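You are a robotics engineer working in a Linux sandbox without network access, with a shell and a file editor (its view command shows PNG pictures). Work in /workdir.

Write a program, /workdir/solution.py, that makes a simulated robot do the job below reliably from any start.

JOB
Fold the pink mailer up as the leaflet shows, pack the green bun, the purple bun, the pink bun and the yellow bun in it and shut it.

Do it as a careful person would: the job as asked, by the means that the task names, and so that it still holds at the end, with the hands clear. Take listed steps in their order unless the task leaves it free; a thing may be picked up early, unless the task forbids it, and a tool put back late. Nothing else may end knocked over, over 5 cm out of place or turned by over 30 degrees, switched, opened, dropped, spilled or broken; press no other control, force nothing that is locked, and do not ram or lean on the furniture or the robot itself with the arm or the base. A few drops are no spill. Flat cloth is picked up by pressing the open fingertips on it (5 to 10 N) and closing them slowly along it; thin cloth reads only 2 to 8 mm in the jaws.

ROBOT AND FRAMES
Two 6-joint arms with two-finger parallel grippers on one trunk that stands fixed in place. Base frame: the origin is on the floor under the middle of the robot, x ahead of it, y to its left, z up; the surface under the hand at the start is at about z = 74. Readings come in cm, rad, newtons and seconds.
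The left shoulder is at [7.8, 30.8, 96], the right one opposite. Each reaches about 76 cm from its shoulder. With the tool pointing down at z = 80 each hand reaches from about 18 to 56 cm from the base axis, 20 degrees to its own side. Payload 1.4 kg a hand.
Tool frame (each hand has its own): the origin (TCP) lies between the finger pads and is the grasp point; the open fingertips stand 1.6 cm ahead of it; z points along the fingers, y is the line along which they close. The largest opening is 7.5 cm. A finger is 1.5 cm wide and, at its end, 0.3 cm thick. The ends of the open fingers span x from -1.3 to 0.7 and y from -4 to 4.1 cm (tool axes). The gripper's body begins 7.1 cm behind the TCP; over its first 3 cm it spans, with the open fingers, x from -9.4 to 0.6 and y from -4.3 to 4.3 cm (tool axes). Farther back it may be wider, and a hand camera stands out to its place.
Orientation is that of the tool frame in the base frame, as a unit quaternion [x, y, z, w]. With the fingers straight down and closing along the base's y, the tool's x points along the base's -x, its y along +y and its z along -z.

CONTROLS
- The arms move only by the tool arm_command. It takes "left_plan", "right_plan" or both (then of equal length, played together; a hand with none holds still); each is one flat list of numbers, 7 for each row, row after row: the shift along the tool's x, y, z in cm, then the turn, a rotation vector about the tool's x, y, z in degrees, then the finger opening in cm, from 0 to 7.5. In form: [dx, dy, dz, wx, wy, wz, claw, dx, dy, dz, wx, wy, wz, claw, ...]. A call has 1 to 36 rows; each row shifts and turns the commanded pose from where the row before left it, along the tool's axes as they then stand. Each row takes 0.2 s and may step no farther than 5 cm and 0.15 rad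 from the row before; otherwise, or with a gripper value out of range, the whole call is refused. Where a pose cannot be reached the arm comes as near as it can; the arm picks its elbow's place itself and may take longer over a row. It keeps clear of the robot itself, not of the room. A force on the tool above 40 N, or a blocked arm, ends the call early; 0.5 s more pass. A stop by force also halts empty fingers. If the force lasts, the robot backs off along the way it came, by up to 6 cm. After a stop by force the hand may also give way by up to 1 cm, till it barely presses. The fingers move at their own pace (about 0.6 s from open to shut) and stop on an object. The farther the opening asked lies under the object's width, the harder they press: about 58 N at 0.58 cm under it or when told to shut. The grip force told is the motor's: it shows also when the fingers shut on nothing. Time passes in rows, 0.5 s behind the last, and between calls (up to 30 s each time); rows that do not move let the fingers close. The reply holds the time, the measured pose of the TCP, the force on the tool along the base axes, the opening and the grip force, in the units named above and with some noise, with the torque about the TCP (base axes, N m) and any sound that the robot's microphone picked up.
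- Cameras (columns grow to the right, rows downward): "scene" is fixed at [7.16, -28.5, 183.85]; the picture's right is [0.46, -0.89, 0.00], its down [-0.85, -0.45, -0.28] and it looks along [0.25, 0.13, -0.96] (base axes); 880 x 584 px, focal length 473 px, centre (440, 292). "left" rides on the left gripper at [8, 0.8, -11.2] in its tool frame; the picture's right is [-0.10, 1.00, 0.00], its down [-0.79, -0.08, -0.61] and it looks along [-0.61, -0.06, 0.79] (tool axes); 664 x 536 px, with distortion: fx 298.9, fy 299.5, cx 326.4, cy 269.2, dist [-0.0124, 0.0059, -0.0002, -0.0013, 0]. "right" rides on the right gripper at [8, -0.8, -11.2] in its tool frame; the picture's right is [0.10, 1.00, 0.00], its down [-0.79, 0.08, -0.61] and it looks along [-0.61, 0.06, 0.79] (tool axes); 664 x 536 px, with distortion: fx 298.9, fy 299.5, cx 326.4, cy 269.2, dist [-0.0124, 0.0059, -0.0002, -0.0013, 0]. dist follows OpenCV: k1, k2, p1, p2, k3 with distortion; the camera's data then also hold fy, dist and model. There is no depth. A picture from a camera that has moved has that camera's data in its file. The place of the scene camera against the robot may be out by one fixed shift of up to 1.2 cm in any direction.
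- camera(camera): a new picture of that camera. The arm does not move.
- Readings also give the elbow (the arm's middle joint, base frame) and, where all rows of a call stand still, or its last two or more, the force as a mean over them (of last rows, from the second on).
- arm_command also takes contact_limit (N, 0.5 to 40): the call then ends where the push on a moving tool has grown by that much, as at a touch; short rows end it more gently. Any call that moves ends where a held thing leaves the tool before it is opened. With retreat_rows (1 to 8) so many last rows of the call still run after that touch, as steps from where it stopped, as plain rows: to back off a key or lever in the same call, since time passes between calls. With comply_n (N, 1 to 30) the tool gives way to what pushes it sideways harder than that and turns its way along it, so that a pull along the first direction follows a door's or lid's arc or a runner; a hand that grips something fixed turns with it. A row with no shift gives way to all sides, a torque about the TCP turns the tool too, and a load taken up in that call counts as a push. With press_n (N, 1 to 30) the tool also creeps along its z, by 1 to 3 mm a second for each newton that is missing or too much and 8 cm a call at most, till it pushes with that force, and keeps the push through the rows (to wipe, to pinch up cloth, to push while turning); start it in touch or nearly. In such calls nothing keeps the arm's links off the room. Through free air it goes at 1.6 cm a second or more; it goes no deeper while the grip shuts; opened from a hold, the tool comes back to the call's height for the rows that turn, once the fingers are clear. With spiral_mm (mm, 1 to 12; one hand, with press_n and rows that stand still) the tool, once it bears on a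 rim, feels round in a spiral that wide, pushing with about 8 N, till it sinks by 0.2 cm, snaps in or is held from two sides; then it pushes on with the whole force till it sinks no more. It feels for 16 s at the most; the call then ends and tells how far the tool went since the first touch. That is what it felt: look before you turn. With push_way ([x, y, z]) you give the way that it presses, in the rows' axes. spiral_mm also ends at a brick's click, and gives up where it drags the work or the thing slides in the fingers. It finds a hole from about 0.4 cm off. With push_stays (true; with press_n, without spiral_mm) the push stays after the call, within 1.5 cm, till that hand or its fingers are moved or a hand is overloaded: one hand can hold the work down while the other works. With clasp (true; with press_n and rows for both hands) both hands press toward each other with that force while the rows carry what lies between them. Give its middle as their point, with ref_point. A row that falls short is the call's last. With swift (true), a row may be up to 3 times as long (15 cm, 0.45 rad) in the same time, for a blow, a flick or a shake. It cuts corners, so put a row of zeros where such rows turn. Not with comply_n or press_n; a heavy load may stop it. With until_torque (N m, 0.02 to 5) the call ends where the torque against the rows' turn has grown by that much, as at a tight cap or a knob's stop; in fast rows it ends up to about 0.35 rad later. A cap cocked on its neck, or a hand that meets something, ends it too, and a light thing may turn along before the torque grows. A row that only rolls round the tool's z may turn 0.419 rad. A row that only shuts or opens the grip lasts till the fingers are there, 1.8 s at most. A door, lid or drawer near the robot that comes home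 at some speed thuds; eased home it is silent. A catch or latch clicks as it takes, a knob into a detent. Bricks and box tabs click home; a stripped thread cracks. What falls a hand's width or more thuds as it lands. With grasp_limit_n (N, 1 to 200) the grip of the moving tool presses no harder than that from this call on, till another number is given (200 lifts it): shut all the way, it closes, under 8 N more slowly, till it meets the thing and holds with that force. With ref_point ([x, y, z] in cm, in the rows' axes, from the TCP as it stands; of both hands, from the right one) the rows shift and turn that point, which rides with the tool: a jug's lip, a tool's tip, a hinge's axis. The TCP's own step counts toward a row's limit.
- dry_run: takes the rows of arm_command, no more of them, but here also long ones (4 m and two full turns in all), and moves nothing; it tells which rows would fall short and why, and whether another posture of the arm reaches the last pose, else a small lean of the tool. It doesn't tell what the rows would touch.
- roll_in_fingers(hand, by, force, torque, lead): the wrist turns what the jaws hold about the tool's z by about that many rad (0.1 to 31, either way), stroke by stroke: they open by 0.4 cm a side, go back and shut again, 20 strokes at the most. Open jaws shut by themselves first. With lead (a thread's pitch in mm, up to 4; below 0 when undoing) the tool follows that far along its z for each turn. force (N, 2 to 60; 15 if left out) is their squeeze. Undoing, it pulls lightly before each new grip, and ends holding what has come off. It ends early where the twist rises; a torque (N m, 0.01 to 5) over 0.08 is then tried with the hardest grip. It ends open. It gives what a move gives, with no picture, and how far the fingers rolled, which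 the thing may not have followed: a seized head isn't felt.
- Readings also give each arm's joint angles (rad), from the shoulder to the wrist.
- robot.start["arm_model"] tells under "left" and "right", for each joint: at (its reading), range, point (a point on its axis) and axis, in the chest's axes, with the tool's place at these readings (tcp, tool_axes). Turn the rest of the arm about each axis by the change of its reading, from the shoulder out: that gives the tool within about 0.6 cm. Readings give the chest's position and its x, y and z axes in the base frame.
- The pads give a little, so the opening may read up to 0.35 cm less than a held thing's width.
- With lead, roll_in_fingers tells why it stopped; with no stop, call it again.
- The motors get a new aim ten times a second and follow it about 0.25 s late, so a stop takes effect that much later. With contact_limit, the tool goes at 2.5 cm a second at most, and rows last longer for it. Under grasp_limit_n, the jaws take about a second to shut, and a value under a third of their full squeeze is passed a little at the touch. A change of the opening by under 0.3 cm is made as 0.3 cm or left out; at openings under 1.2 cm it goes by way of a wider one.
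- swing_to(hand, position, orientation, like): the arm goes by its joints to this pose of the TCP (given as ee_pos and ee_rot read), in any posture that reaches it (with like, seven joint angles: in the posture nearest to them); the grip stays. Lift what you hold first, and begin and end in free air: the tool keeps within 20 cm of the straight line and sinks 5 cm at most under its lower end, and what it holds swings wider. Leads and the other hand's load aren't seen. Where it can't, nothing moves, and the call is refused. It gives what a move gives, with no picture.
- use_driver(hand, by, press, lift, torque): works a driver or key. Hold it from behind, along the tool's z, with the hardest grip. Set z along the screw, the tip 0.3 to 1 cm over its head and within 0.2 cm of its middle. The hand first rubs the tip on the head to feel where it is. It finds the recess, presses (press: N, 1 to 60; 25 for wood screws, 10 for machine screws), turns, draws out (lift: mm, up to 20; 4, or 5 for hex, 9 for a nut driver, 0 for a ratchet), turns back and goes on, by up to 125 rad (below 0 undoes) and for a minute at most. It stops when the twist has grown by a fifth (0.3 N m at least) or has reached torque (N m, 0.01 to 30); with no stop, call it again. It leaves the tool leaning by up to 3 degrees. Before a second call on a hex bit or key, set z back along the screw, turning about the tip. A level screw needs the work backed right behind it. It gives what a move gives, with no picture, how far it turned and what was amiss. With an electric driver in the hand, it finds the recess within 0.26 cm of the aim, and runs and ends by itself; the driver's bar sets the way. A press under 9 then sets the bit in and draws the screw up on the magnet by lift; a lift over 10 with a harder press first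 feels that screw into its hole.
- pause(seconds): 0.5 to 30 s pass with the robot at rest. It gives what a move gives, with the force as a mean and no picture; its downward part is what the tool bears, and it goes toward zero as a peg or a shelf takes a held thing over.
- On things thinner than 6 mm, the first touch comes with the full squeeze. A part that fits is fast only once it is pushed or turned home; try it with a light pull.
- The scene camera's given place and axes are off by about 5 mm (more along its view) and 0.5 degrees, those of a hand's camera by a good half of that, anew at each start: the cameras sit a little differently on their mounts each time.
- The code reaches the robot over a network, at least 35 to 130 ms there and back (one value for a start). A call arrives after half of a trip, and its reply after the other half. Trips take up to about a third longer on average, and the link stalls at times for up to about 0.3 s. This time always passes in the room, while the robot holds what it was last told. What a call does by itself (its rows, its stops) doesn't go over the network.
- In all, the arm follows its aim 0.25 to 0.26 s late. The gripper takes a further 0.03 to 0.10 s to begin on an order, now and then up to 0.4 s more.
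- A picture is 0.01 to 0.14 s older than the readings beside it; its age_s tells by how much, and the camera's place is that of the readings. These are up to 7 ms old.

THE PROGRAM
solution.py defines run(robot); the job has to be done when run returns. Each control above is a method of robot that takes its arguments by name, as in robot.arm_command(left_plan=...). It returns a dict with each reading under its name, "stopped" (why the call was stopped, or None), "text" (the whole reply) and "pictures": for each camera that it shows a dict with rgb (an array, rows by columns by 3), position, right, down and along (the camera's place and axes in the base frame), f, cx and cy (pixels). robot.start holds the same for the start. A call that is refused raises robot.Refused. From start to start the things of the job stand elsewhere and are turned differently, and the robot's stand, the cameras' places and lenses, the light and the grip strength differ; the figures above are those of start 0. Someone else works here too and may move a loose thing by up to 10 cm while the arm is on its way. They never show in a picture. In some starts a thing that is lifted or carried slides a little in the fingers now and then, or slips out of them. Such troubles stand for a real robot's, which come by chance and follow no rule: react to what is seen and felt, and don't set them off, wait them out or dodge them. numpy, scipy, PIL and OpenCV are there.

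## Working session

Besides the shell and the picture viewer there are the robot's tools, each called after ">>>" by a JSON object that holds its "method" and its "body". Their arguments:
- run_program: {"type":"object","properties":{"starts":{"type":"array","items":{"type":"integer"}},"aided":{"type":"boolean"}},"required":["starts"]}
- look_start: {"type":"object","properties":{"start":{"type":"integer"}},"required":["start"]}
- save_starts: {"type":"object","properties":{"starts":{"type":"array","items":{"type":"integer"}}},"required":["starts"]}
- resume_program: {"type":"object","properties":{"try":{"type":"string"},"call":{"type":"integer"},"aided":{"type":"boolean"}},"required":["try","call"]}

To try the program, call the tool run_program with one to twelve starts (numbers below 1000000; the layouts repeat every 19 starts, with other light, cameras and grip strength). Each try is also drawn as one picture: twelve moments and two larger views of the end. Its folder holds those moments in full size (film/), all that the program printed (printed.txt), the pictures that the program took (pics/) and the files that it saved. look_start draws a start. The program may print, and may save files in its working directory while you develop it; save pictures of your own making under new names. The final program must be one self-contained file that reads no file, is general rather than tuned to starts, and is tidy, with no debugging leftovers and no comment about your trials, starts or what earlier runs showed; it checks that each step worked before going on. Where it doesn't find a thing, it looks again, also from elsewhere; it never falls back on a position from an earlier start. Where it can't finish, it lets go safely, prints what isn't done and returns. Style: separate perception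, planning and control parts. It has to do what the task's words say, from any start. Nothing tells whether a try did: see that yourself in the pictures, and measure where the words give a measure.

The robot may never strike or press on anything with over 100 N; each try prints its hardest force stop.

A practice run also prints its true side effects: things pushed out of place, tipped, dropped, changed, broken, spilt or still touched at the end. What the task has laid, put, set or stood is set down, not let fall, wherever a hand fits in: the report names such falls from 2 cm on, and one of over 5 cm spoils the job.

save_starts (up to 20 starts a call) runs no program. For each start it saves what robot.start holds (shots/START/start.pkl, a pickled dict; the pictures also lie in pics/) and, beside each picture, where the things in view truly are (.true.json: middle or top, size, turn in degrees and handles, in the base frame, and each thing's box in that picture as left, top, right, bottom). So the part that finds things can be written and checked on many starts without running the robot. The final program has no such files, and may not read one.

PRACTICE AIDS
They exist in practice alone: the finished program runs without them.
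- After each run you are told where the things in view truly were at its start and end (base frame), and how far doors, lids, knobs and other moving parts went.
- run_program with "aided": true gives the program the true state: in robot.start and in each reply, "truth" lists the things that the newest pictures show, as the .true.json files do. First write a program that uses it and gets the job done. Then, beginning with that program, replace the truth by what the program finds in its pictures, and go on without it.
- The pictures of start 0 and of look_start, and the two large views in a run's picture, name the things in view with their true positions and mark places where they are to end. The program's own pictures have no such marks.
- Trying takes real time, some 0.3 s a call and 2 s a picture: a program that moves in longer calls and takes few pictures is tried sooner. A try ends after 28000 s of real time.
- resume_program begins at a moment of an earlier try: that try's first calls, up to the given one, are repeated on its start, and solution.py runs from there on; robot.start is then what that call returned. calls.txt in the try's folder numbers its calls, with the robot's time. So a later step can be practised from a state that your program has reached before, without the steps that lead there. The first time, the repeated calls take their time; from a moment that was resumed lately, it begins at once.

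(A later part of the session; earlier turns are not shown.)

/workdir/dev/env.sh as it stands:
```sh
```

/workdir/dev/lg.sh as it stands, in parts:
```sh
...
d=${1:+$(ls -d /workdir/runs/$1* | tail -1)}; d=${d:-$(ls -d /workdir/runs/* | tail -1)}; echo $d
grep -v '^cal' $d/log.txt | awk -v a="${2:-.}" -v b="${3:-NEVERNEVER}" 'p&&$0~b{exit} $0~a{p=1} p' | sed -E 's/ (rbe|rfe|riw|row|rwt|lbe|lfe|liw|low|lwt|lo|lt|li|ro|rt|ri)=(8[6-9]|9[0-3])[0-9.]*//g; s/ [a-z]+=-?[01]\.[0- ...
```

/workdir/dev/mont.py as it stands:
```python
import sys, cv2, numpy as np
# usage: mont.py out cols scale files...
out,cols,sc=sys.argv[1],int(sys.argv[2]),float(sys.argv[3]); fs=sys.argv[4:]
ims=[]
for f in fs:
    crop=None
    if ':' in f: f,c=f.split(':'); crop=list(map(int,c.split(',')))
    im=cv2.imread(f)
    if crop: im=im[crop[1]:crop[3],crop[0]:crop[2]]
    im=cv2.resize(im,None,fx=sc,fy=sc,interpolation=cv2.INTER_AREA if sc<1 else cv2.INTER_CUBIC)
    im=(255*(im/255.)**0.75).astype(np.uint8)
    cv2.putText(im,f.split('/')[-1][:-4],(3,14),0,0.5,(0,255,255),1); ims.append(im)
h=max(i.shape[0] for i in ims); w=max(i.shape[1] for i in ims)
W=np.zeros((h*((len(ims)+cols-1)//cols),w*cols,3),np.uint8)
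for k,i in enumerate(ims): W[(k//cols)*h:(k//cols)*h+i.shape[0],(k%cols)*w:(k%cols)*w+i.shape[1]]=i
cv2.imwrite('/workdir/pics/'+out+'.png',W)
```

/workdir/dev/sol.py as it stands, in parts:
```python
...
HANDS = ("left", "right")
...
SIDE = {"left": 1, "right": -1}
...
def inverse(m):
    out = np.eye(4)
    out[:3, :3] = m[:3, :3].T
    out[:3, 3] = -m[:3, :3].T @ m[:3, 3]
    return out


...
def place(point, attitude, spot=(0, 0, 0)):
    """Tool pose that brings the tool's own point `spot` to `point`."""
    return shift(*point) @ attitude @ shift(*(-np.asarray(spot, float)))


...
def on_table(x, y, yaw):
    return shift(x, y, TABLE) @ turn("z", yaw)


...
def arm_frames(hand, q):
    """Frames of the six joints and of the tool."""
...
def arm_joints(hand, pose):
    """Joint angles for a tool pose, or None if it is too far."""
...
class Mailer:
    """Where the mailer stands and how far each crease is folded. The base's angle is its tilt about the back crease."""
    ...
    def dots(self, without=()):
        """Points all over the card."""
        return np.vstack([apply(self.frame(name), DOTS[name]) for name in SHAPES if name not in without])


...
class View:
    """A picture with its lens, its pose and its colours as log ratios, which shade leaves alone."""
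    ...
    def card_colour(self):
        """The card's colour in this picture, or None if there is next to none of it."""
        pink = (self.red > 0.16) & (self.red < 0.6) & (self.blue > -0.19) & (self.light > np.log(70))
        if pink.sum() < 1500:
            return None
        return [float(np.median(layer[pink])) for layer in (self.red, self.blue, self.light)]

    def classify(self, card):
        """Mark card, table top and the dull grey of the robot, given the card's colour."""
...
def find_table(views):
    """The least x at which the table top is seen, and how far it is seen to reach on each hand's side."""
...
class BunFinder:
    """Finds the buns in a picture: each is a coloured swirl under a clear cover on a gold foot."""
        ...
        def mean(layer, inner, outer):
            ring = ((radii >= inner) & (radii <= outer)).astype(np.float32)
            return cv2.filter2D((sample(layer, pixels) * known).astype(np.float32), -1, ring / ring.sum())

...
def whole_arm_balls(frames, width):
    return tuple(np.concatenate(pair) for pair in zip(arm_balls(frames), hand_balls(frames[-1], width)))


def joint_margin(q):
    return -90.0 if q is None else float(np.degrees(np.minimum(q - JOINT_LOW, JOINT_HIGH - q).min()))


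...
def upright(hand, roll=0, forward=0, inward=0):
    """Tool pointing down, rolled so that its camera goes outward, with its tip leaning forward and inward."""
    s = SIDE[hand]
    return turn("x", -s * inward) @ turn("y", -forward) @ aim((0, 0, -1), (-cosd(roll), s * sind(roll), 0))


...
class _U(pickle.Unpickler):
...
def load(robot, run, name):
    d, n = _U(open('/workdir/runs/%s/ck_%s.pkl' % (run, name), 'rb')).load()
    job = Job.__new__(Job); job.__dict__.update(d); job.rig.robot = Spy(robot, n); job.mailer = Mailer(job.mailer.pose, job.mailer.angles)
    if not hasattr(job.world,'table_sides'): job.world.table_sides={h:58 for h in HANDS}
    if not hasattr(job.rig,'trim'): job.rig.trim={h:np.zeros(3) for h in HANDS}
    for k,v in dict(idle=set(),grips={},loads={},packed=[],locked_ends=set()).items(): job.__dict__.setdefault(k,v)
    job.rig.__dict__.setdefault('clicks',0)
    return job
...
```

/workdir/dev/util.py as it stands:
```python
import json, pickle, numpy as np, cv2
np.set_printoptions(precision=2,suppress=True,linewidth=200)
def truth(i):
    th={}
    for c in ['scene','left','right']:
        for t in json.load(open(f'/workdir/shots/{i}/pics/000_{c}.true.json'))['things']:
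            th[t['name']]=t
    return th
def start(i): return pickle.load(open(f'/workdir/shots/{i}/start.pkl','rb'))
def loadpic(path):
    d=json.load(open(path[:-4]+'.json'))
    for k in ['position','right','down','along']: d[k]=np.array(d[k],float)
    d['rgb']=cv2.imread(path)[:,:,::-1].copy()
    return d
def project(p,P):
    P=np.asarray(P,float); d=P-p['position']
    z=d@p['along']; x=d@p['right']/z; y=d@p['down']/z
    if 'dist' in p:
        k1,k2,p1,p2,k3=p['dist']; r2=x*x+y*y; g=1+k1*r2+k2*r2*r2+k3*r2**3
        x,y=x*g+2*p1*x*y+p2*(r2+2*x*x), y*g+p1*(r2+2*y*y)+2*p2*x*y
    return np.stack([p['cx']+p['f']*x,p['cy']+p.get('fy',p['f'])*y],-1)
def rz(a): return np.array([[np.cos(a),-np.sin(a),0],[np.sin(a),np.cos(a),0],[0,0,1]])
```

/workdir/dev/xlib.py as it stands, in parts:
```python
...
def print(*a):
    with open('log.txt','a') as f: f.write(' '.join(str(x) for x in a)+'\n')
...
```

```bash
cd /workdir/dev; . ./env.sh; sed -n '114,119p' /workdir/runs/069_start1/calls.txt | cut -c1-400; ls /workdir/runs/069_start1 | grep -v -E '^(fit|obs)' ; python3 -c "
import util
s=util.start(1)
for j in s['arm_model']['left']['joints'] if 'joints' in s['arm_model']['left'] else s['arm_model']['left']: print(j)
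print(s['text'][:1500])
"; grep -h 'out of reach' /workdir/runs/0[4-6]*/log.txt | sed -E 's/.*(row [0-9]+: [a-z]+ [^;]*); short by/\1/' | sort | uniq -c | sort -rn | head -30
```

```text
114 174.4 s camera
115 174.5 s camera
116 176.0 s arm_command
117 177.2 s arm_command
118 178.6 s arm_command
119 180.0 s arm_command
calls.txt
ck_back.pkl
ck_clear_table.pkl
ck_find_mailer.pkl
film
film.png
log.txt
pics
printed.txt
solution.py
at
range
point
axis
slides
tcp
tool_axes
t: 0.0
left_ee_pos: [32.02, 9.75, 97.39]
left_ee_rot: [0.003, 1.0, 0.001, 0.003]
left_ft_force: [-0.4, 1.0, -0.7]
left_wrist_torque: [-0.02, -0.01, 0.0]
left_width: 7.5
left_grasp_force: 0.1
left_joint angles: [0.59, 0.358, 0.0, 1.424, 1.354, 1.574, 0.583]
left_elbow: [15.41, 23.69, 120.69]
right_ee_pos: [33.92, -20.17, 97.48]
right_ee_rot: [-0.003, 1.0, 0.003, 0.001]
right_ft_force: [-0.8, 1.3, -1.3]
right_wrist_torque: [0.01, 0.02, -0.01]
right_width: 7.5
right_grasp_force: 0.0
right_joint angles: [0.293, 0.248, 0.0, 1.567, 1.323, 1.564, 0.286]
right_elbow: [14.09, -27.61, 121.59]
chest position: [-0.0, -0.0, 96.01]
chest axes: [[1.0, 0.0, 0.0], [0.0, 1.0, 0.0], [0.0, 0.0, 1.0]]
      2 row 3: joint 6 at its end (1 is at the shoulder) 1.1 cm and 0.0 rad)']
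      2 row 1: the arm would meet the other arm 2.7 cm and 0.017 rad)']
      2 row 1: joint 4 at its end (1 is at the shoulder) 4.3 cm and 0.105 rad)']
      1 row 9: joint 4 at its end (1 is at the shoulder) 4.2 cm and 0.122 rad)']
      1 row 3: the arm would meet the other arm 1.6 cm and 0.0 rad)', 'the right forearm leant on something, up to 13 N']
      1 row 3: joint 6 at its end (1 is at the shoulder) 1.2 cm and 0.0 rad)']
      1 row 3: joint 6 at its end (1 is at the shoulder) 1.0 cm and 0.0 rad)']
      1 row 2: joint 6 at its end (1 is at the shoulder) 0.5 cm and 0.017 rad)']
      1 row 29: the arm would meet the other arm 0.9 cm and 0.035 rad)']
      1 row 23: the arm would meet the other arm 1.4 cm and 0.017 rad)']
      1 row 1: the arm would meet the other arm 2.6 cm and 0.017 rad)', 'the right forearm leant on something, up to 12 N']
      1 row 1: the arm would meet the other arm 2.4 cm and 0.017 rad)', 'the right forearm leant on something, up to 13 N']
      1 row 1: the arm would meet the other arm 0.9 cm and 0.017 rad)', 'the right forearm leant on something, up to 12 N']
      1 row 1: the arm can't take that pose from this posture 0.0 cm and 0.052 rad)"]
      1 row 1: joint 4 at its end (1 is at the shoulder) 4.4 cm and 0.105 rad)']
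      1 row 16: the arm would meet the other arm 1.0 cm and 0.0 rad)', 'the right forearm leant on something, up to 13 N']
```

```bash
cd /workdir/dev; . ./env.sh; cat > /tmp/j.py <<'E'
from sol import *
import util,glob,pickle
s=util.start(1); print(s['arm_model']['left']['range'])
class R: start=s; Refused=RuntimeError
job=load(R,'069_start1','back')
cal=job.rig.cal['left']
for f in sorted(glob.glob('/workdir/runs/069_start1/pics/*_left.png'))[-3:]:
    v=View('left',util.loadpic(f)); read=v.told@inverse(cal.nominal_mount); q=arm_joints('left',read); print(f[-12:],q,joint_margin(q))
import sol
m0,m,_,_=sol._U(open('/workdir/runs/069_start1/obs_115.pkl','rb')).load() if glob.glob('/workdir/runs/069_start1/obs_115.pkl') else (None,)*4
print(m)
E
python3 /tmp/j.py; ls /workdir/runs/069_start1/ | head -30
```

```text
[[-2.58309, 3.01942], [-1.53589, 2.05949], [0.0, 0.0], [0.03491, 3.05433], [-1.53589, 1.53589], [0.03491, 3.10669], [-2.05949, 2.05949]]
102_left.png [0.41 0.86 1.36 0.86 1.43 0.59] 38.529909985287766
128_left.png [ 0.27 -0.44  2.06  1.17  1.31 -0.57] 21.057602418663546
136_left.png [ 0.09  0.38  2.83 -0.72  0.48 -1.95] 6.091282240500322
<solmod.Mailer object at 0x7f082deb5810>
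calls.txt
ck_back.pkl
ck_clear_table.pkl
ck_find_mailer.pkl
film
film.png
fit_025_scene.jpg
fit_083_left.jpg
fit_087_left.jpg
fit_100_right.jpg
fit_115_left.jpg
fit_115_scene.jpg
log.txt
obs_025.pkl
obs_083.pkl
obs_087.pkl
obs_100.pkl
obs_115.pkl
pics
printed.txt
solution.py
```

```bash
cd /workdir/dev; . ./env.sh; for s in 6 8 3; do echo == $s; grep -E '^(sight|XX|pick|spotted|##.*(clear|pack)|    [a-z]+ bun|  !!|siding)' /workdir/runs/069_start$s/log.txt | cut -c1-170 | sed -E 's/ (clear_table|pack|pick_bun|sight_bun|persist):[0-9]+/ \1/g' | head -42; done
```

```text
== 6
## clear the table 0
spotted scene {'green': '52.44 28.57 33.5 0.84', 'pink': '47.35 -27.74 -30.0 0.69', 'yellow': '27.66 -26.80 13.0 0.73', 'purple': '25.18 32.30 -47.0 0.75'}
pick pink 1.00 0 0
sight pink 47.63 -27.87 -30.0 0.79 pink [0.31 0.03 0.  ]
sight pink 47.63 -27.87 -28.0 0.81 pink [ 0. -0.  2.]
sight pink 47.63 -27.87 -28.0 0.82 pink [ 0. -0.  0.]
    pink bun [47.0, -26.7, 76.0] in box [ 30.42 -23.35   2.  ] yaw 0 tilt 0
siding pink 0.89 50.00 -49.00 0.0
    pink bun [49.3, -47.8, 76.0] in box [ 42.36 -40.9    2.  ] yaw 29 tilt 0
pick green 1.00 0 0
sight green 52.72 28.94 35.5 0.86 green [0.45 0.15 2.  ]
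sight green 52.82 29.00 35.5 0.87 green [ 0.11 -0.01  0.  ]
sight green 52.82 29.00 35.5 0.79 green [0. 0. 0.]
    green bun [52.2, 29.7, 76.0] in box [ 8.54 28.89  2.  ] yaw -28 tilt 0
siding green 0.89 44.00 49.00 0.0
    green bun [43.5, 49.8, 76.0] in box [-8.58 42.55  2.  ] yaw 27 tilt 0
pick yellow 0.98 90 0
sight yellow 27.73 -27.00 11.0 0.44 yellow [ 0.02 -0.21 -2.  ]
XX Setback('the yellow bun is not where it was') clear_table pick_bun sight_bun
## clear the table 1
spotted scene {'pink': '49.81 -48.74 4.0 0.70', 'yellow': '27.66 -26.82 13.0 0.70', 'green': '43.96 48.65 0.0 0.53'}
pick yellow 0.98 90 0
sight yellow 27.72 -27.02 11.0 0.44 yellow [ 0.02 -0.21 -2.  ]
XX Setback('the yellow bun is not where it was') clear_table pick_bun sight_bun
## clear the table 2
spotted scene {'pink': '49.81 -48.74 4.0 0.70', 'yellow': '27.66 -26.82 13.0 0.71', 'green': '43.96 48.65 0.0 0.54'}
pick yellow 0.98 90 0
sight yellow 27.72 -27.02 11.0 0.44 yellow [ 0.02 -0.21 -2.  ]
XX Setback('the yellow bun is not where it was') clear_table pick_bun sight_bun
## clear the table 3
spotted scene {'pink': '49.81 -48.74 4.0 0.70', 'yellow': '27.66 -26.82 13.5 0.70', 'green': '43.96 48.65 0.0 0.54'}
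pick yellow 0.98 90 0
sight yellow 27.73 -27.02 11.5 0.43 yellow [ 0.02 -0.21 -2.  ]
XX Setback('the yellow bun is not where it was') clear_table pick_bun sight_bun
== 8
## clear the table 0
spotted scene {'purple': '32.24 20.52 -34.0 0.76', 'yellow': '63.82 -38.05 -39.5 0.77', 'pink': '40.34 -53.59 39.5 0.68'}
spotted right {'yellow': '63.73 -38.62 -32.0 0.80', 'pink': '40.28 -53.83 39.5 0.53', 'green': '52.89 14.25 -17.0 0.66'}
pick purple 1.00 0 0
sight purple 32.35 20.82 -30.0 0.90 purple [-0.07  0.31  4.  ]
sight purple 32.35 20.82 -32.0 0.90 purple [-0. -0. -2.]
sight purple 32.35 20.82 -32.0 0.89 purple [-0. -0.  0.]
    purple bun [33.5, 20.2, 76.0] in box [-4.16 41.68  2.  ] yaw -28 tilt 0
siding purple 0.76 32.00 45.00 0.0
    purple bun [33.5, 44.5, 76.0] in box [-5.01 65.97  2.  ] yaw 2 tilt 0
pick green 0.98 90 0
sight green 53.68 15.09 -11.5 0.89 green [0.51 1.04 5.5 ]
sight green 53.59 15.12 -11.5 0.87 green [-0.1   0.01  0.  ]
sight green 53.59 15.12 -9.5 0.84 green [-0. -0.  2.]
    green bun [54.7, 14.7, 76.0] in box [17.22 36.92  2.  ] yaw -10 tilt 0
siding green 0.72 44.00 45.00 0.0
    green bun [45.0, 44.5, 76.0] in box [ 6.49 66.37  2.  ] yaw 2 tilt 0
  !! call 67 ['stopped in row 5 (right hand): the force on the tool passed its limit at 40 N (the readings are from after the stop); the commanded pose is now the measure
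XX Setback('the arm was stopped: stopped in row 5 (right hand): the force on the tool passed its limit at 40 N (the readings are from after the stop); the commanded pose 
XX Setback('the crease of the right back ear stands at only 60 degrees') fold_ear:2009 expect:1847
  !! call 322 ['stopped in row 30 (left hand): the held thing left the tool; the commanded pose is now the measured one']
  !! call 328 ['heard: click']
  !! call 355 ['heard: click']
## pack the green bun 0
pick green 1.00 0 0
sight green 44.00 45.00 0.0 0.88 green [0. 0. 0.]
sight green 44.01 45.10 0.0 0.89 green [0.01 0.1  0.  ]
sight green 44.12 44.99 0.0 0.84 green [ 0.11 -0.11  0.  ]
    green bun [45.1, 44.7, 76.0] in box [10.9 45.   2. ] yaw 0 tilt 0
    green bun [34.6, 7.9, 76.3] in box [0.8 8.1 2.3] yaw -3 tilt 0
## pack the purple bun 0
pick purple 1.00 0 0
sight purple 28.70 46.20 7.0 0.41 purple [-3.3  1.2  7. ]
XX Setback('the purple bun is not where it was') pack pick_bun sight_bun
## pack the purple bun 1
spotted scene {'purple': '26.50 46.13 2.0 0.81', 'yellow': '63.96 -38.21 -35.5 0.74', 'pink': '40.29 -53.59 39.5 0.67'}
pick purple 0.98 90 0
sight purple 26.74 46.65 -5.5 0.43 purple [ 0.26  0.51 -7.5 ]
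XX Setback('the purple bun is not where it was') pack pick_bun sight_bun
## pack the purple bun 2
spotted scene {'purple': '26.50 46.13 2.0 0.81', 'pink': '40.38 -53.54 41.5 0.69', 'yellow': '63.96 -38.21 -35.5 0.75'}
pick purple 0.98 90 0
== 3
## clear the table 0
spotted scene {'pink': '50.07 -45.21 -45.0 0.77', 'yellow': '32.20 -48.32 -17.0 0.80'}
spotted right {'pink': '49.94 -45.43 -43.0 0.81', 'yellow': '32.07 -48.60 -15.0 0.84'}
spotted left {'purple': '36.87 23.09 -24.5 0.83'}
spotted left {'green': '53.51 19.33 39.5 0.86'}
pick purple 1.00 0 0
sight purple 36.96 23.04 -24.5 0.89 purple [ 0.1  -0.01  0.  ]
sight purple 36.91 22.95 -26.5 0.89 purple [-0.01 -0.1  -2.  ]
sight purple 36.96 23.04 -24.5 0.87 purple [0.01 0.1  2.  ]
    purple bun [36.4, 23.4, 76.0] in box [-10.25  29.76   2.  ] yaw 5 tilt 0
siding purple 0.77 38.00 45.00 0.0
  !! call 41 ['stopped in row 6 (left hand): the held thing left the tool; the commanded pose is now the measured one']
XX Setback('the arm was stopped: stopped in row 6 (left hand): the held thing left the tool; the commanded pose is now the measured one') clear_table put_aside:2240 
## clear the table 1
spotted scene {'pink': '50.09 -45.26 -45.0 0.74', 'green': '53.39 19.43 37.5 0.86', 'yellow': '32.20 -48.32 -17.0 0.82', 'purple': '39.65 37.92 -15.0 0.59'}
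pick purple 1.00 0 0
sight purple 39.86 38.48 -15.0 0.85 purple [0.05 0.6  0.  ]
sight purple 39.79 38.61 -13.0 0.87 purple [-0.1   0.11  2.  ]
sight purple 39.76 38.52 -13.0 0.87 purple [-0.01 -0.1  -0.  ]
    purple bun [39.3, 38.5, 76.0] in box [-15.29  44.29   2.  ] yaw 16 tilt 0
siding purple 0.85 38.00 45.00 0.0
    purple bun [37.4, 45.0, 76.0] in box [-20.19  48.97   2.  ] yaw 30 tilt 0
pick green 0.96 0 10
sight green 53.74 19.61 39.5 0.87 green [0.35 0.06 0.  ]
sight green 53.68 19.69 39.5 0.88 green [0.01 0.1  0.  ]
sight green 53.68 19.69 39.5 0.88 green [ 0. -0.  0.]
    green bun [53.2, 19.6, 76.2] in box [ 6.2  34.87  2.2 ] yaw -21 tilt 0
siding green 0.75 50.00 45.00 0.0
    green bun [49.7, 45.0, 76.0] in box [-9.54 55.12  2.  ] yaw 30 tilt 0
  !! call 314 ['heard: click']
  !! call 339 ['heard: click']
## pack the green bun 0
pick green 0.98 90 0
sight green 50.40 44.96 2.0 0.67 green [ 0.4  -0.04  2.  ]
sight green 50.40 45.06 0.0 0.57 green [ 0.01  0.11 -2.  ]
sight green 50.40 45.06 0.0 0.52 green [0. 0. 0.]
    green bun [49.7, 45.0, 76.0] in box [16.41 45.19  2.  ] yaw 1 tilt 0
    green bun [33.1, 8.1, 76.3] in box [0.76 8.01 2.3 ] yaw -1 tilt 0
## pack the purple bun 0
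pick purple 1.00 0 0
sight purple 37.89 44.91 0.0 0.86 purple [-0.11 -0.09  0.  ]
sight purple 37.89 44.91 0.0 0.86 purple [0. 0. 0.]
```

```bash
cd /workdir/dev; . ./env.sh; ls /workdir/runs/069_start6/pics | grep png | tail -12 | tr '\n' ' '; ls /workdir/runs/069_start8/pics | grep png | tail -42| tr '\n' ' '; grep -A60 '## pack the purple bun 2' /workdir/runs/069_start8/log.txt | grep -E '^(sight|XX|pick|spotted|##|    [a-z]+ bun|  !!|siding)' | cut -c1-170 | head -24;  grep -A14 '## pack the yellow bun 0' /workdir/runs/069_start3/log.txt | cut -c1-170; grep -B12 -A3 'call 67' /workdir/runs/069_start8/log.txt | cut -c1-250
```

```text
091_left.png 092_right.png 093_scene.png 094_scene.png 096_right.png 098_scene.png 099_left.png 102_left.png 103_right.png 104_scene.png 105_scene.png 107_right.png 602_scene.png 605_left.png 606_scene.png 609_right.png 610_scene.png 613_left.png 614_scene.png 617_right.png 618_scene.png 620_scene.png 621_left.png 622_right.png 625_left.png 626_right.png 627_scene.png 628_scene.png 629_right.png 630_left.png 632_left.png 633_scene.png 636_right.png 637_scene.png 640_left.png 641_scene.png 644_right.png 645_scene.png 648_left.png 649_scene.png 652_right.png 653_scene.png 656_left.png 657_scene.png 660_right.png 661_scene.png 664_left.png 665_scene.png 668_right.png 669_scene.png 672_left.png 673_scene.png 676_right.png 677_scene.png ## pack the purple bun 2
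spotted scene {'purple': '26.50 46.13 2.0 0.81', 'pink': '40.38 -53.54 41.5 0.69', 'yellow': '63.96 -38.21 -35.5 0.75'}
pick purple 0.98 90 0
sight purple 26.64 46.66 -3.5 0.44 purple [ 0.16  0.52 -5.5 ]
XX Setback('the purple bun is not where it was') pack:2283 pick_bun:2198 sight_bun:2192
## pack the purple bun 3
spotted scene {'purple': '26.56 46.02 -2.0 0.81', 'yellow': '63.88 -38.06 -35.5 0.75', 'pink': '40.38 -53.54 -47.0 0.69'}
pick purple 0.98 90 0
sight purple 26.65 46.67 -2.0 0.46 purple [0.07 0.64 0.  ]
sight purple 26.65 46.67 -4.0 0.46 purple [-0.  0. -2.]
sight purple 26.55 46.68 -2.0 0.49 purple [-0.1   0.01  2.  ]
    purple bun [27.7, 45.9, 76.0] in box [-6.1 46.1  2. ] yaw -2 tilt 0
    purple bun [34.3, 2.3, 76.3] in box [0.85 2.62 2.3 ] yaw 0 tilt 0
## pack the pink bun 0
pick pink 1.00 0 0
sight pink 40.47 -53.87 39.5 0.77 pink [-0.08 -0.31  0.  ]
sight pink 40.33 -53.88 41.5 0.78 pink [-0.12  0.09  2.  ]
sight pink 40.40 -53.95 39.5 0.79 pink [ 0.01 -0.1  -2.  ]
    pink bun [42.0, -54.0, 76.0] in box [  9.54 -53.54   2.  ] yaw 40 tilt 0
  !! call 459 ['stopped in row 7 (right hand): the held thing left the tool; the commanded pose is now the measured one']
XX Setback('the arm was stopped: stopped in row 7 (right hand): the held thing left the tool; the commanded pose is now the measured one') pack:2291 move:1561 play:1544
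## pack the pink bun 1
spotted scene {'yellow': '63.96 -38.21 -35.5 0.75'}
spotted right {}
## pack the yellow bun 0
pick yellow 1.00 0 0
sight yellow 32.23 -48.73 -17.0 0.85 yellow [ 0.15 -0.39 -0.  ]
sight yellow 29.30 -45.72 -16.5 0.30 None [-3.69  2.03  0.5 ]
XX Setback('the yellow bun is not where it was') pack:2283 pick_bun:2202 sight_bun:2192
## pack the yellow bun 1
t665 #445 see sl 32.19 -0.24 -0.6 moved [ 0.19 -0.07  0.42] share 0.61/415 f=89 b=89 lfe=90 lbe=90 lo=90 lt=90 li=90 rfe=90 rbe=90 ro=90 rt=90 ri=90 | (31.7 0.1 -1) bw=89
t669 #450 see lrs 32.14 -0.24 -0.9 moved [-0.05 -0.   -0.27] share 0.63/642 f=89 b=89 lfe=90 lbe=90 lo=90 lt=90 li=90 rfe=90 rbe=90 ro=90 rt=90 ri=90 | (31.7 0.1 -1) liw=
spotted scene {'yellow': '25.91 -43.63 -19.0 0.59'}
pick yellow 0.98 90 0
sight yellow 25.72 -44.02 -19.0 0.78 yellow [-0.05 -0.42  0.  ]
sight yellow 25.70 -44.12 -19.0 0.78 yellow [ 0.01 -0.11  0.  ]
sight yellow 25.85 -43.91 -17.0 0.76 yellow [0.07 0.25 2.  ]
t679 #458 bun w 4.80 f 6.0 r p -5.8 -44.1 3.4 e 0.03 0.01 -0.13 r 0.1 0.1 0.0 F 0 0 0 | (31.7 0.1 -1) bw=89.4 fw=89.0 liw=93.5 llw=1.3 low=89.6 lwt=85.9 row=89.6 rwt=93.0
    yellow bun [25.1, -43.4, 76.0] in box [ -5.84 -43.61   2.  ] yaw -17 tilt 0
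sight green 53.68 15.09 -11.5 0.89 green [0.51 1.04 5.5 ]
sight green 53.59 15.12 -11.5 0.87 green [-0.1   0.01  0.  ]
sight green 53.59 15.12 -9.5 0.84 green [-0. -0.  2.]
t59 #52 bun w 4.78 f 5.2 l p 17.1 36.9 3.4 e 0.02 0.07 -0.11 r -0.1 -0.2 -0.0 F 1 -0 1 | (36.2 -21.6 -2) 
    green bun [54.7, 14.7, 76.0] in box [17.22 36.92  2.  ] yaw -10 tilt 0
siding green 0.72 44.00 45.00 0.0
t67 #58 set w 4.78 l p 5.8 66.6 3.5 e 0.01 0.03 0.18 r -0.0 0.2 0.2 F 0 -0 3 | (36.2 -21.6 -2) 
    green bun [45.0, 44.5, 76.0] in box [ 6.49 66.37  2.  ] yaw 2 tilt 0
== checkpoint clear_table call 62 t 72.50 (36.2 -21.6 -2) 
## raise the front and back walls 0
t77 #66 hold 0.03 r p 2.9 0.2 1.9 e -0.14 0.15 0.65 r 0.3 0.5 0.0 F 3 0 22 | (36.2 -21.6 -2) 
stand [34  0  0] [34.  0.  0.] 1.50
  !! call 67 ['stopped in row 5 (right hand): the force on the tool passed its limit at 40 N (the readings are from after the stop); the commanded pose is now the measured one']
XX Setback('the arm was stopped: stopped in row 5 (right hand): the force on the tool passed its limit at 40 N (the readings are from after the stop); the commanded pose is now the measured one') raise_walls:1960 lift_back_wall:1888 draw_blank:1863 m
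## raise the front and back walls 1
t81 #70 see sl 34.36 -19.71 -2.7 moved [-0.54  1.49  0.03] share 0.79/234 rbe=4 | (36.0 -20.5 -2) 
```

```bash
cd /workdir/dev; . ./env.sh; cat > /tmp/b.py <<'E'
from sol import *
import util,glob,pickle
class R: start=util.start(6); Refused=RuntimeError
ims=[]
for run,f,cam in (('069_start6','107_right','right'),('069_start8',None,'left')):
    job=load(R,run,'find_mailer')
    if f is None:
        fs=sorted(glob.glob('/workdir/runs/%s/pics/5[4-9]*_left.png'%run)); print([x[-12:] for x in fs]); f=sys.argv[1]
    v=View(cam,util.loadpic('/workdir/runs/%s/pics/%s.png'%(run,f))); v.classify(job.rig.card_colour[cam]); b=BunFinder(v)
    ims.append(np.hstack([v.rgb[...,::-1],(np.dstack([b.bare,b.pack,b.gold])*255).astype(np.uint8)]))
cv2.imwrite('/workdir/pics/m.png',np.vstack(ims))
E
ls /workdir/runs/069_start8/pics | grep png | tail -72 | head -34 | tr '\n' ' '; python3 /tmp/b.py 605_left
```

```text
550_right.png 551_scene.png 554_left.png 555_scene.png 558_right.png 559_scene.png 561_scene.png 562_left.png 563_right.png 566_left.png 567_right.png 568_scene.png 569_scene.png 570_right.png 571_left.png 573_left.png 574_scene.png 577_right.png 578_scene.png 581_left.png 582_scene.png 585_right.png 586_scene.png 589_left.png 590_scene.png 593_right.png 594_scene.png 597_left.png 598_scene.png 601_right.png 602_scene.png 605_left.png 606_scene.png 609_right.png ['546_left.png', '554_left.png', '562_left.png', '566_left.png', '571_left.png', '573_left.png', '581_left.png', '589_left.png', '597_left.png']
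```

View /workdir/pics/m.png

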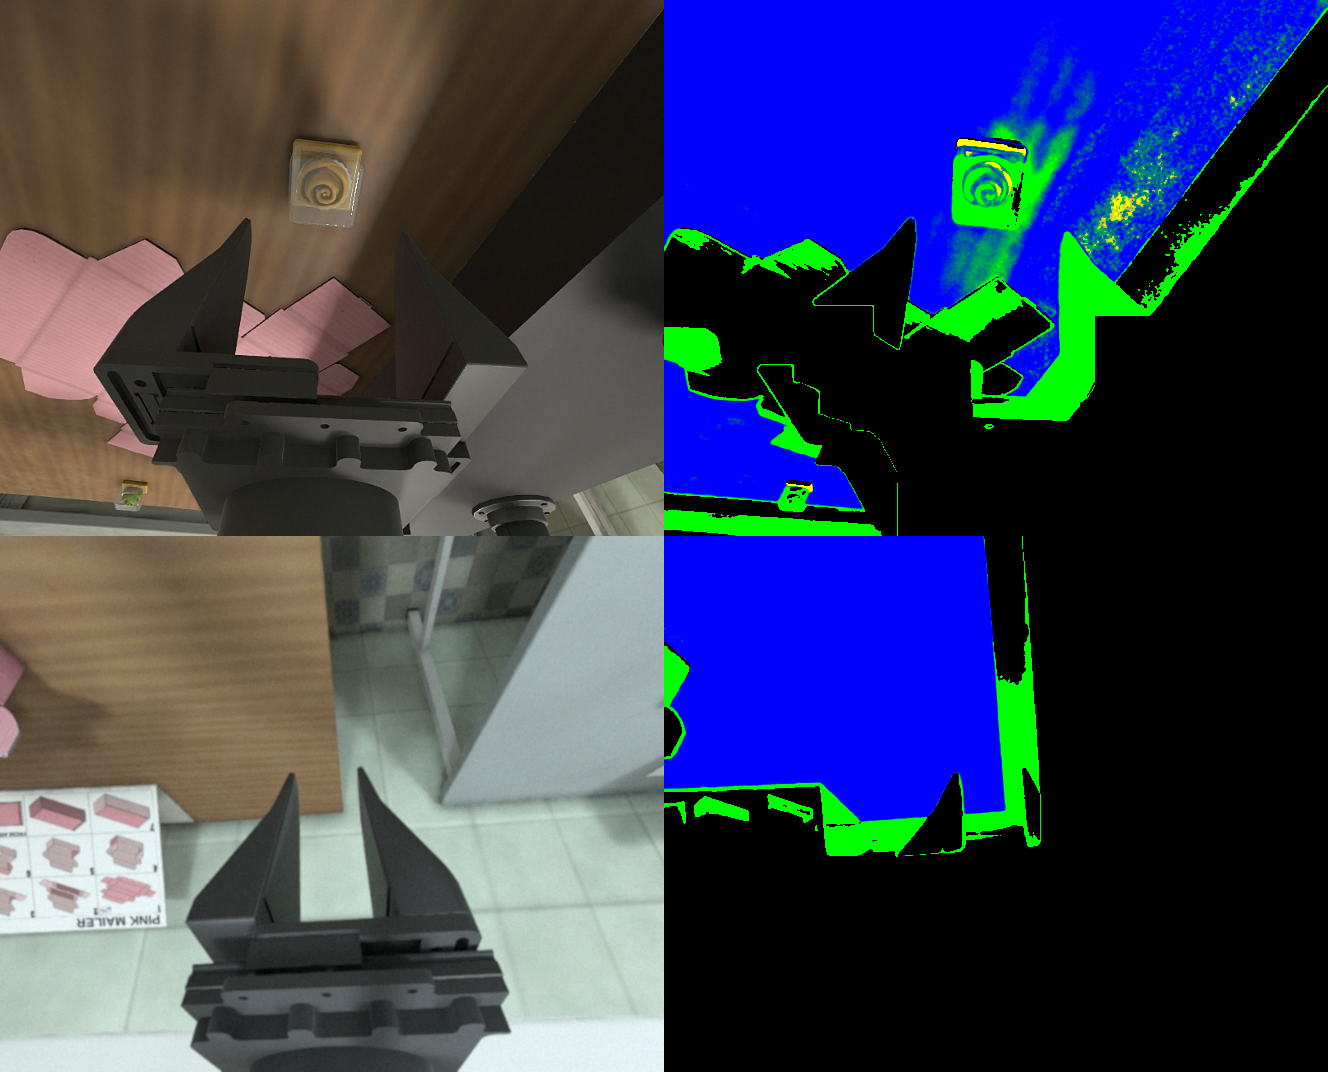

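```bash
cd /workdir/dev; . ./env.sh; grep -E '^(sight|XX|pick|spotted|##.*(clear|pack)|    [a-z]+ bun|  !!|siding)' /workdir/runs/069_start4/log.txt | grep -v 'spotted.*{}' | cut -c1-150 | tail -22; ls /workdir/runs/069_start4/pics | grep png | tail -118 | head -30 | tr '\n' ' '; echo;  ls /workdir/runs/069_start8/pics | grep png | tail -120 | head -30 | tr '\n' ' '
```

```text
spotted scene {'purple': '44.46 43.29 -2.0 0.88'}
XX Setback('the green bun was not found') pack:2271 find_buns:2183
## pack the green bun 3
spotted scene {'purple': '44.46 43.29 -2.0 0.88'}
spotted left {'yellow': '24.85 -42.30 -39.5 0.68'}
spotted scene {'purple': '44.46 43.29 -2.0 0.89', 'yellow': '25.09 -43.10 -45.0 0.80', 'pink': '37.89 -48.56 -2.0 0.43'}
spotted scene {'purple': '44.46 43.29 -2.0 0.88'}
spotted scene {'purple': '44.46 43.29 -2.0 0.88', 'pink': '37.97 -48.66 -2.0 0.74', 'yellow': '25.10 -43.23 -45.0 0.80'}
spotted scene {'purple': '44.46 43.29 -2.0 0.88'}
spotted left {'purple': '44.29 43.66 0.0 0.85'}
spotted scene {'purple': '44.46 43.29 -2.0 0.88', 'yellow': '25.14 -43.49 -41.0 0.58'}
spotted right {'pink': '37.91 -48.90 0.0 0.80'}
spotted scene {'purple': '44.41 43.39 -2.0 0.88'}
spotted scene {'purple': '44.46 43.29 -2.0 0.89', 'pink': '38.03 -48.74 -2.0 0.76', 'yellow': '25.14 -43.11 -45.0 0.82'}
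spotted scene {'purple': '44.46 43.29 -2.0 0.88'}
spotted left {'purple': '44.88 43.35 -2.0 0.85'}
spotted scene {'purple': '44.46 43.29 0.0 0.89'}
spotted right {'pink': '38.10 -49.20 -2.0 0.76'}
spotted scene {'purple': '44.46 43.29 -2.0 0.88'}
spotted scene {'purple': '44.46 43.29 -2.0 0.88', 'yellow': '25.09 -43.10 -45.0 0.79'}
spotted scene {'purple': '44.46 43.29 -2.0 0.88'}
XX Setback('the green bun was not found') pack:2271 find_buns:2183
334_scene.png 336_right.png 342_right.png 344_left.png 348_left.png 359_left.png 365_left.png 366_scene.png 368_left.png 374_right.png 377_right.png 387_right.png 390_right.png 391_scene.png 396_left.png 397_right.png 398_scene.png 400_left.png 402_left.png 404_left.png 409_scene.png 410_right.png 413_left.png 414_right.png 415_scene.png 416_scene.png 417_right.png 418_left.png 420_left.png 421_scene.png 
448_right.png 451_left.png 452_right.png 453_scene.png 454_scene.png 456_left.png 458_scene.png 459_right.png 462_left.png 463_right.png 464_scene.png 465_scene.png 467_left.png 469_left.png 471_left.png 477_left.png 482_left.png 486_left.png 489_right.png 491_right.png 494_right.png 500_right.png 503_scene.png 504_left.png 507_left.png 508_right.png 509_scene.png 510_scene.png 511_right.png 512_left.png 
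```

```bash
cd /workdir/dev; . ./env.sh; A=/workdir/runs/069_start4/pics; B=/workdir/runs/069_start8/pics; python3 mont.py m 3 0.8 $A/413_left.png $A/415_scene.png $A/418_left.png $B/486_left.png $B/507_left.png $B/508_right.png
```

```text
(no output)
```

View /workdir/pics/m.png

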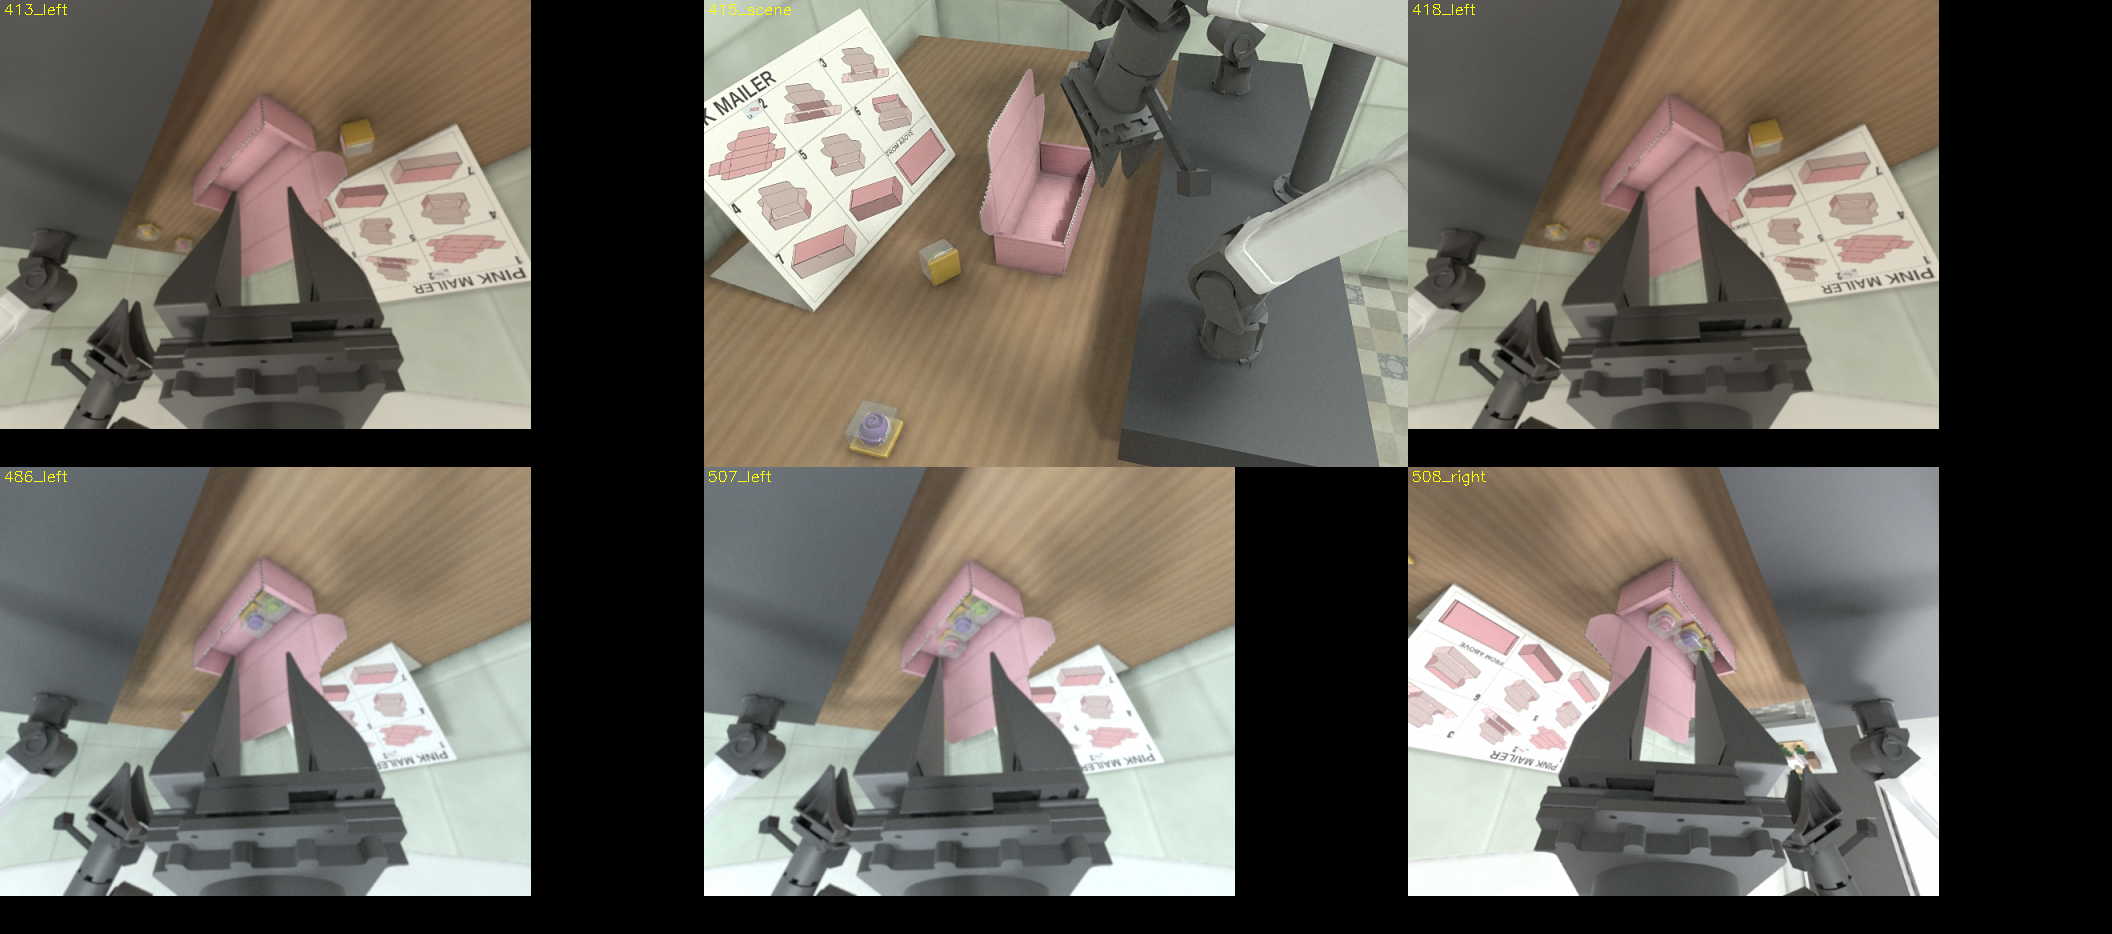

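```bash
cd /workdir/dev; . ./env.sh; grep -E -B7 -A6 '^  !!.*left the tool' /workdir/runs/069_start4/log.txt | grep -v 'drag\|squeez' | cut -c1-190 | tail -48; grep -h -i 'slip\|slid' /workdir/runs/069_start[348]/printed.txt | head
```

```text
pick purple 1.00 0 0
sight purple 45.01 26.90 -22.5 0.87 purple [0.02 0.2  2.  ]
sight purple 45.06 26.99 -24.5 0.89 purple [ 0.01  0.1  -2.  ]
sight purple 45.06 26.99 -22.5 0.87 purple [0. 0. 2.]
t39 #39 bun w 4.79 f 6.5 l p 14.5 25.2 3.4 e 0.07 -0.05 -0.07 r -0.1 -0.2 -0.1 F -0 -0 1 | (24.9 6.2 -14) 
    purple bun [45.0, 27.1, 76.0] in box [14.45 25.14  2.  ] yaw -9 tilt 0
siding purple 0.79 44.00 45.00 0.0
  !! call 41 ['stopped in row 5 (left hand): the held thing left the tool; the commanded pose is now the measured one']
XX Setback('the arm was stopped: stopped in row 5 (left hand): the held thing left the tool; the commanded pose is now the measured one') clear_table:2256 put_aside:2240 go:1698 play:1544
## clear the table 1
t45 #44 see sr 24.75 5.64 -13.4 moved [-0.03 -0.16  0.05] share 0.94/214  | (24.9 6.2 -14) 
t51 #49 see lrs 24.61 5.85 -13.6 moved [-0.19  0.17 -0.13] share 0.87/455  | (24.9 6.2 -14) 
spotted scene {'green': '32.46 37.93 -4.0 0.86', 'purple': '44.41 43.39 -2.0 0.87', 'pink': '28.39 -25.08 -26.5 0.48'}
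pick pink 1.00 0 0
--
t541 #353 led w 0.24 l p -5.1 9.2 5.2 e 0.12 -0.08 0.10 r -0.2 -0.2 0.1 F -1 1 1 | (33.3 0.4 -1) bw=89.2 fw=89.2 lfe=89.4 liw=89.5 llw=1.3 low=89.6 lwt=89.9 l=-1.5
t545 #358 see lrs 33.19 -0.14 -0.6 moved [ 0.14 -0.02 -0.17] share 0.61/754 f=89 b=89 lfe=90 lbe=90 lo=90 lt=90 li=90 rfe=90 rbe=90 ro=90 rt=90 ri=90 | (33.3 0.4 -1) llw=1.3 low=89.6 lwt=89.
sight green 32.10 44.89 0.0 0.90 green [ 0.1  -0.11  0.  ]
sight green 32.11 44.99 0.0 0.90 green [0.01 0.1  0.  ]
sight green 32.11 44.99 -2.0 0.86 green [ 0. -0. -2.]
t555 #365 bun w 4.79 f 6.5 l p -1.8 45.0 3.4 e 0.04 -0.00 -0.09 r -0.0 -0.3 0.0 F -0 -0 0 | (33.3 0.4 -1) fw=89.2 llw=1.3 low=89.6 lwt=89.9 l=-1.5 rbe=89.4 riw=93.9 row=89.6 rwt=85.4
    green bun [32.2, 45.0, 76.0] in box [-1.88 44.57  2.  ] yaw 1 tilt 0
  !! call 367 ['heard: thud', 'stopped in row 16 (left hand): the held thing left the tool; the commanded pose is now the measured one']
XX Setback('the arm was stopped: stopped in row 16 (left hand): the held thing left the tool; the commanded pose is now the measured one') pack:2287 go:1698 play:1544
## pack the green bun 1
t563 #370 see sr 33.53 -0.31 -1.3 moved [ 0.35 -0.17 -0.7 ] share 0.60/464 f=89 b=89 lfe=90 lbe=90 lo=90 lt=90 li=90 rfe=90 rbe=90 ro=90 rt=90 ri=90 | (33.4 0.3 -1) bw=89.2 fw=89.2 lbe=89.4 
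t567 #375 see lrs 33.29 -0.19 -1.4 moved [-0.24  0.12 -0.02] share 0.59/739 f=89 b=89 lfe=90 lbe=90 lo=90 lt=90 li=90 rfe=90 rbe=90 ro=90 rt=90 ri=90 | (33.4 0.3 -1) liw=89.5 llw=1.2 low=89.
spotted scene {'purple': '44.46 43.29 -2.0 0.88'}
spotted right {}
```

```bash
cd /workdir/dev; . ./env.sh; rm -rf /tmp/src_069; cp -r src /tmp/src_069; cat > /tmp/occ.py <<'E'
from sol import *
import util,pickle
LAY=pickle.load(open('layouts.pkl','rb'))
def hidden(h,pose,eye,P):
    q=arm_joints(h,pose)
    c,r=whole_arm_balls(arm_frames(h,q),7.5)
    way=P-eye; L=np.linalg.norm(way,axis=1); way=way/L[:,None]
    along=(c-eye)@way.T
    d2=((c-eye)**2).sum(1)[:,None]-along**2
    return (d2<(r[:,None]+1)**2).any(0).mean(), joint_margin(q)
C=[(27,42),(18,47),(8,49),(-2,46),(24,6),(18,16)]
for i in range(19):
    eye=np.array(util.start(i)['pictures']['scene']['position']); box=LAY[i][0]
    P=Mailer(box if np.ndim(box)==2 else on_table(*box)).dots()[::7]
    out=[]
    for h in HANDS:
        s=SIDE[h]
        out.append(' '.join('%.2f'%hidden(h,place((x,y*s,97),upright(h,0,0)),eye,P)[0] for x,y in C))
    v=View('scene',util.start(i)['pictures']['scene']); v.classify(v.card_colour())
    print(i,' | '.join(out), find_table([v]))
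print([round(hidden('left',place((x,y,97),upright('left')),eye,P)[1]) for x,y in C])
E
python3 /tmp/occ.py | sed 's/np.float64//g'
```

```text
0 0.00 0.00 0.00 0.00 0.19 0.01 | 0.00 0.00 0.00 0.01 0.57 0.43 (18.0, {'left': (56.5), 'right': (64.0)})
1 0.00 0.00 0.00 0.00 0.00 0.00 | 0.69 0.01 0.00 0.00 0.01 0.01 (23.5, {'left': (50.0), 'right': (50.0)})
2 0.00 0.00 0.00 0.00 0.09 0.00 | 0.10 0.08 0.10 0.16 0.61 0.55 (17.5, {'left': (50.0), 'right': (64.0)})
3 0.15 0.00 0.00 0.02 0.56 0.51 | 0.00 0.00 0.00 0.00 0.21 0.02 (18.5, {'left': (50.0), 'right': (64.0)})
4 0.55 0.86 0.27 0.00 0.01 0.15 | 0.00 0.00 0.00 0.00 0.00 0.00 (17.0, {'left': (50.0), 'right': (64.0)})
5 0.93 0.00 0.00 0.00 0.10 0.03 | 0.00 0.00 0.00 0.00 0.00 0.00 (22.5, {'left': (50.0), 'right': (64.0)})
6 0.00 0.00 0.00 0.00 0.45 0.22 | 0.00 0.00 0.00 0.00 0.38 0.10 (14.0, {'left': (63.5), 'right': (64.0)})
7 0.19 0.00 0.00 0.00 0.37 0.36 | 0.00 0.00 0.00 0.00 0.16 0.00 (21.0, {'left': (50.0), 'right': (64.0)})
8 0.60 0.55 0.40 0.27 0.60 0.70 | 0.00 0.00 0.00 0.00 0.22 0.12 (18.0, {'left': (51.5), 'right': (64.0)})
9 0.90 0.67 0.00 0.00 0.22 0.37 | 0.00 0.00 0.00 0.00 0.01 0.00 (20.5, {'left': (50.0), 'right': (62.0)})
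10 0.22 0.00 0.00 0.00 0.13 0.06 | 0.00 0.00 0.00 0.00 0.00 0.00 (25.5, {'left': (50.0), 'right': (50.0)})
11 0.00 0.00 0.00 0.00 0.06 0.00 | 0.00 0.00 0.00 0.00 0.56 0.48 (12.0, {'left': (55.0), 'right': (64.0)})
12 0.80 0.78 0.62 0.37 0.52 0.60 | 0.00 0.00 0.00 0.00 0.06 0.00 (11.5, {'left': (60.5), 'right': (64.0)})
13 0.00 0.00 0.00 0.00 0.00 0.00 | 0.90 0.54 0.00 0.00 0.13 0.28 (17.0, {'left': (63.5), 'right': (50.0)})
14 0.00 0.00 0.00 0.00 0.36 0.14 | 0.00 0.00 0.00 0.00 0.46 0.18 (26.0, {'left': (50.0), 'right': (64.0)})
15 0.83 0.50 0.00 0.00 0.21 0.30 | 0.00 0.00 0.00 0.00 0.01 0.00 (16.5, {'left': (50.0), 'right': (64.0)})
16 0.82 0.46 0.00 0.00 0.00 0.00 | 0.00 0.00 0.00 0.00 0.00 0.00 (23.0, {'left': (50.0), 'right': (57.5)})
17 0.86 0.71 0.33 0.10 0.19 0.28 | 0.00 0.00 0.00 0.00 0.00 0.00 (15.0, {'left': (63.5), 'right': (64.0)})
18 0.53 0.70 0.88 0.61 0.28 0.37 | 0.00 0.00 0.00 0.00 0.00 0.00 (21.5, {'left': (63.5), 'right': (61.5)})
[15, 14, 13, 10, 14, 13]
```

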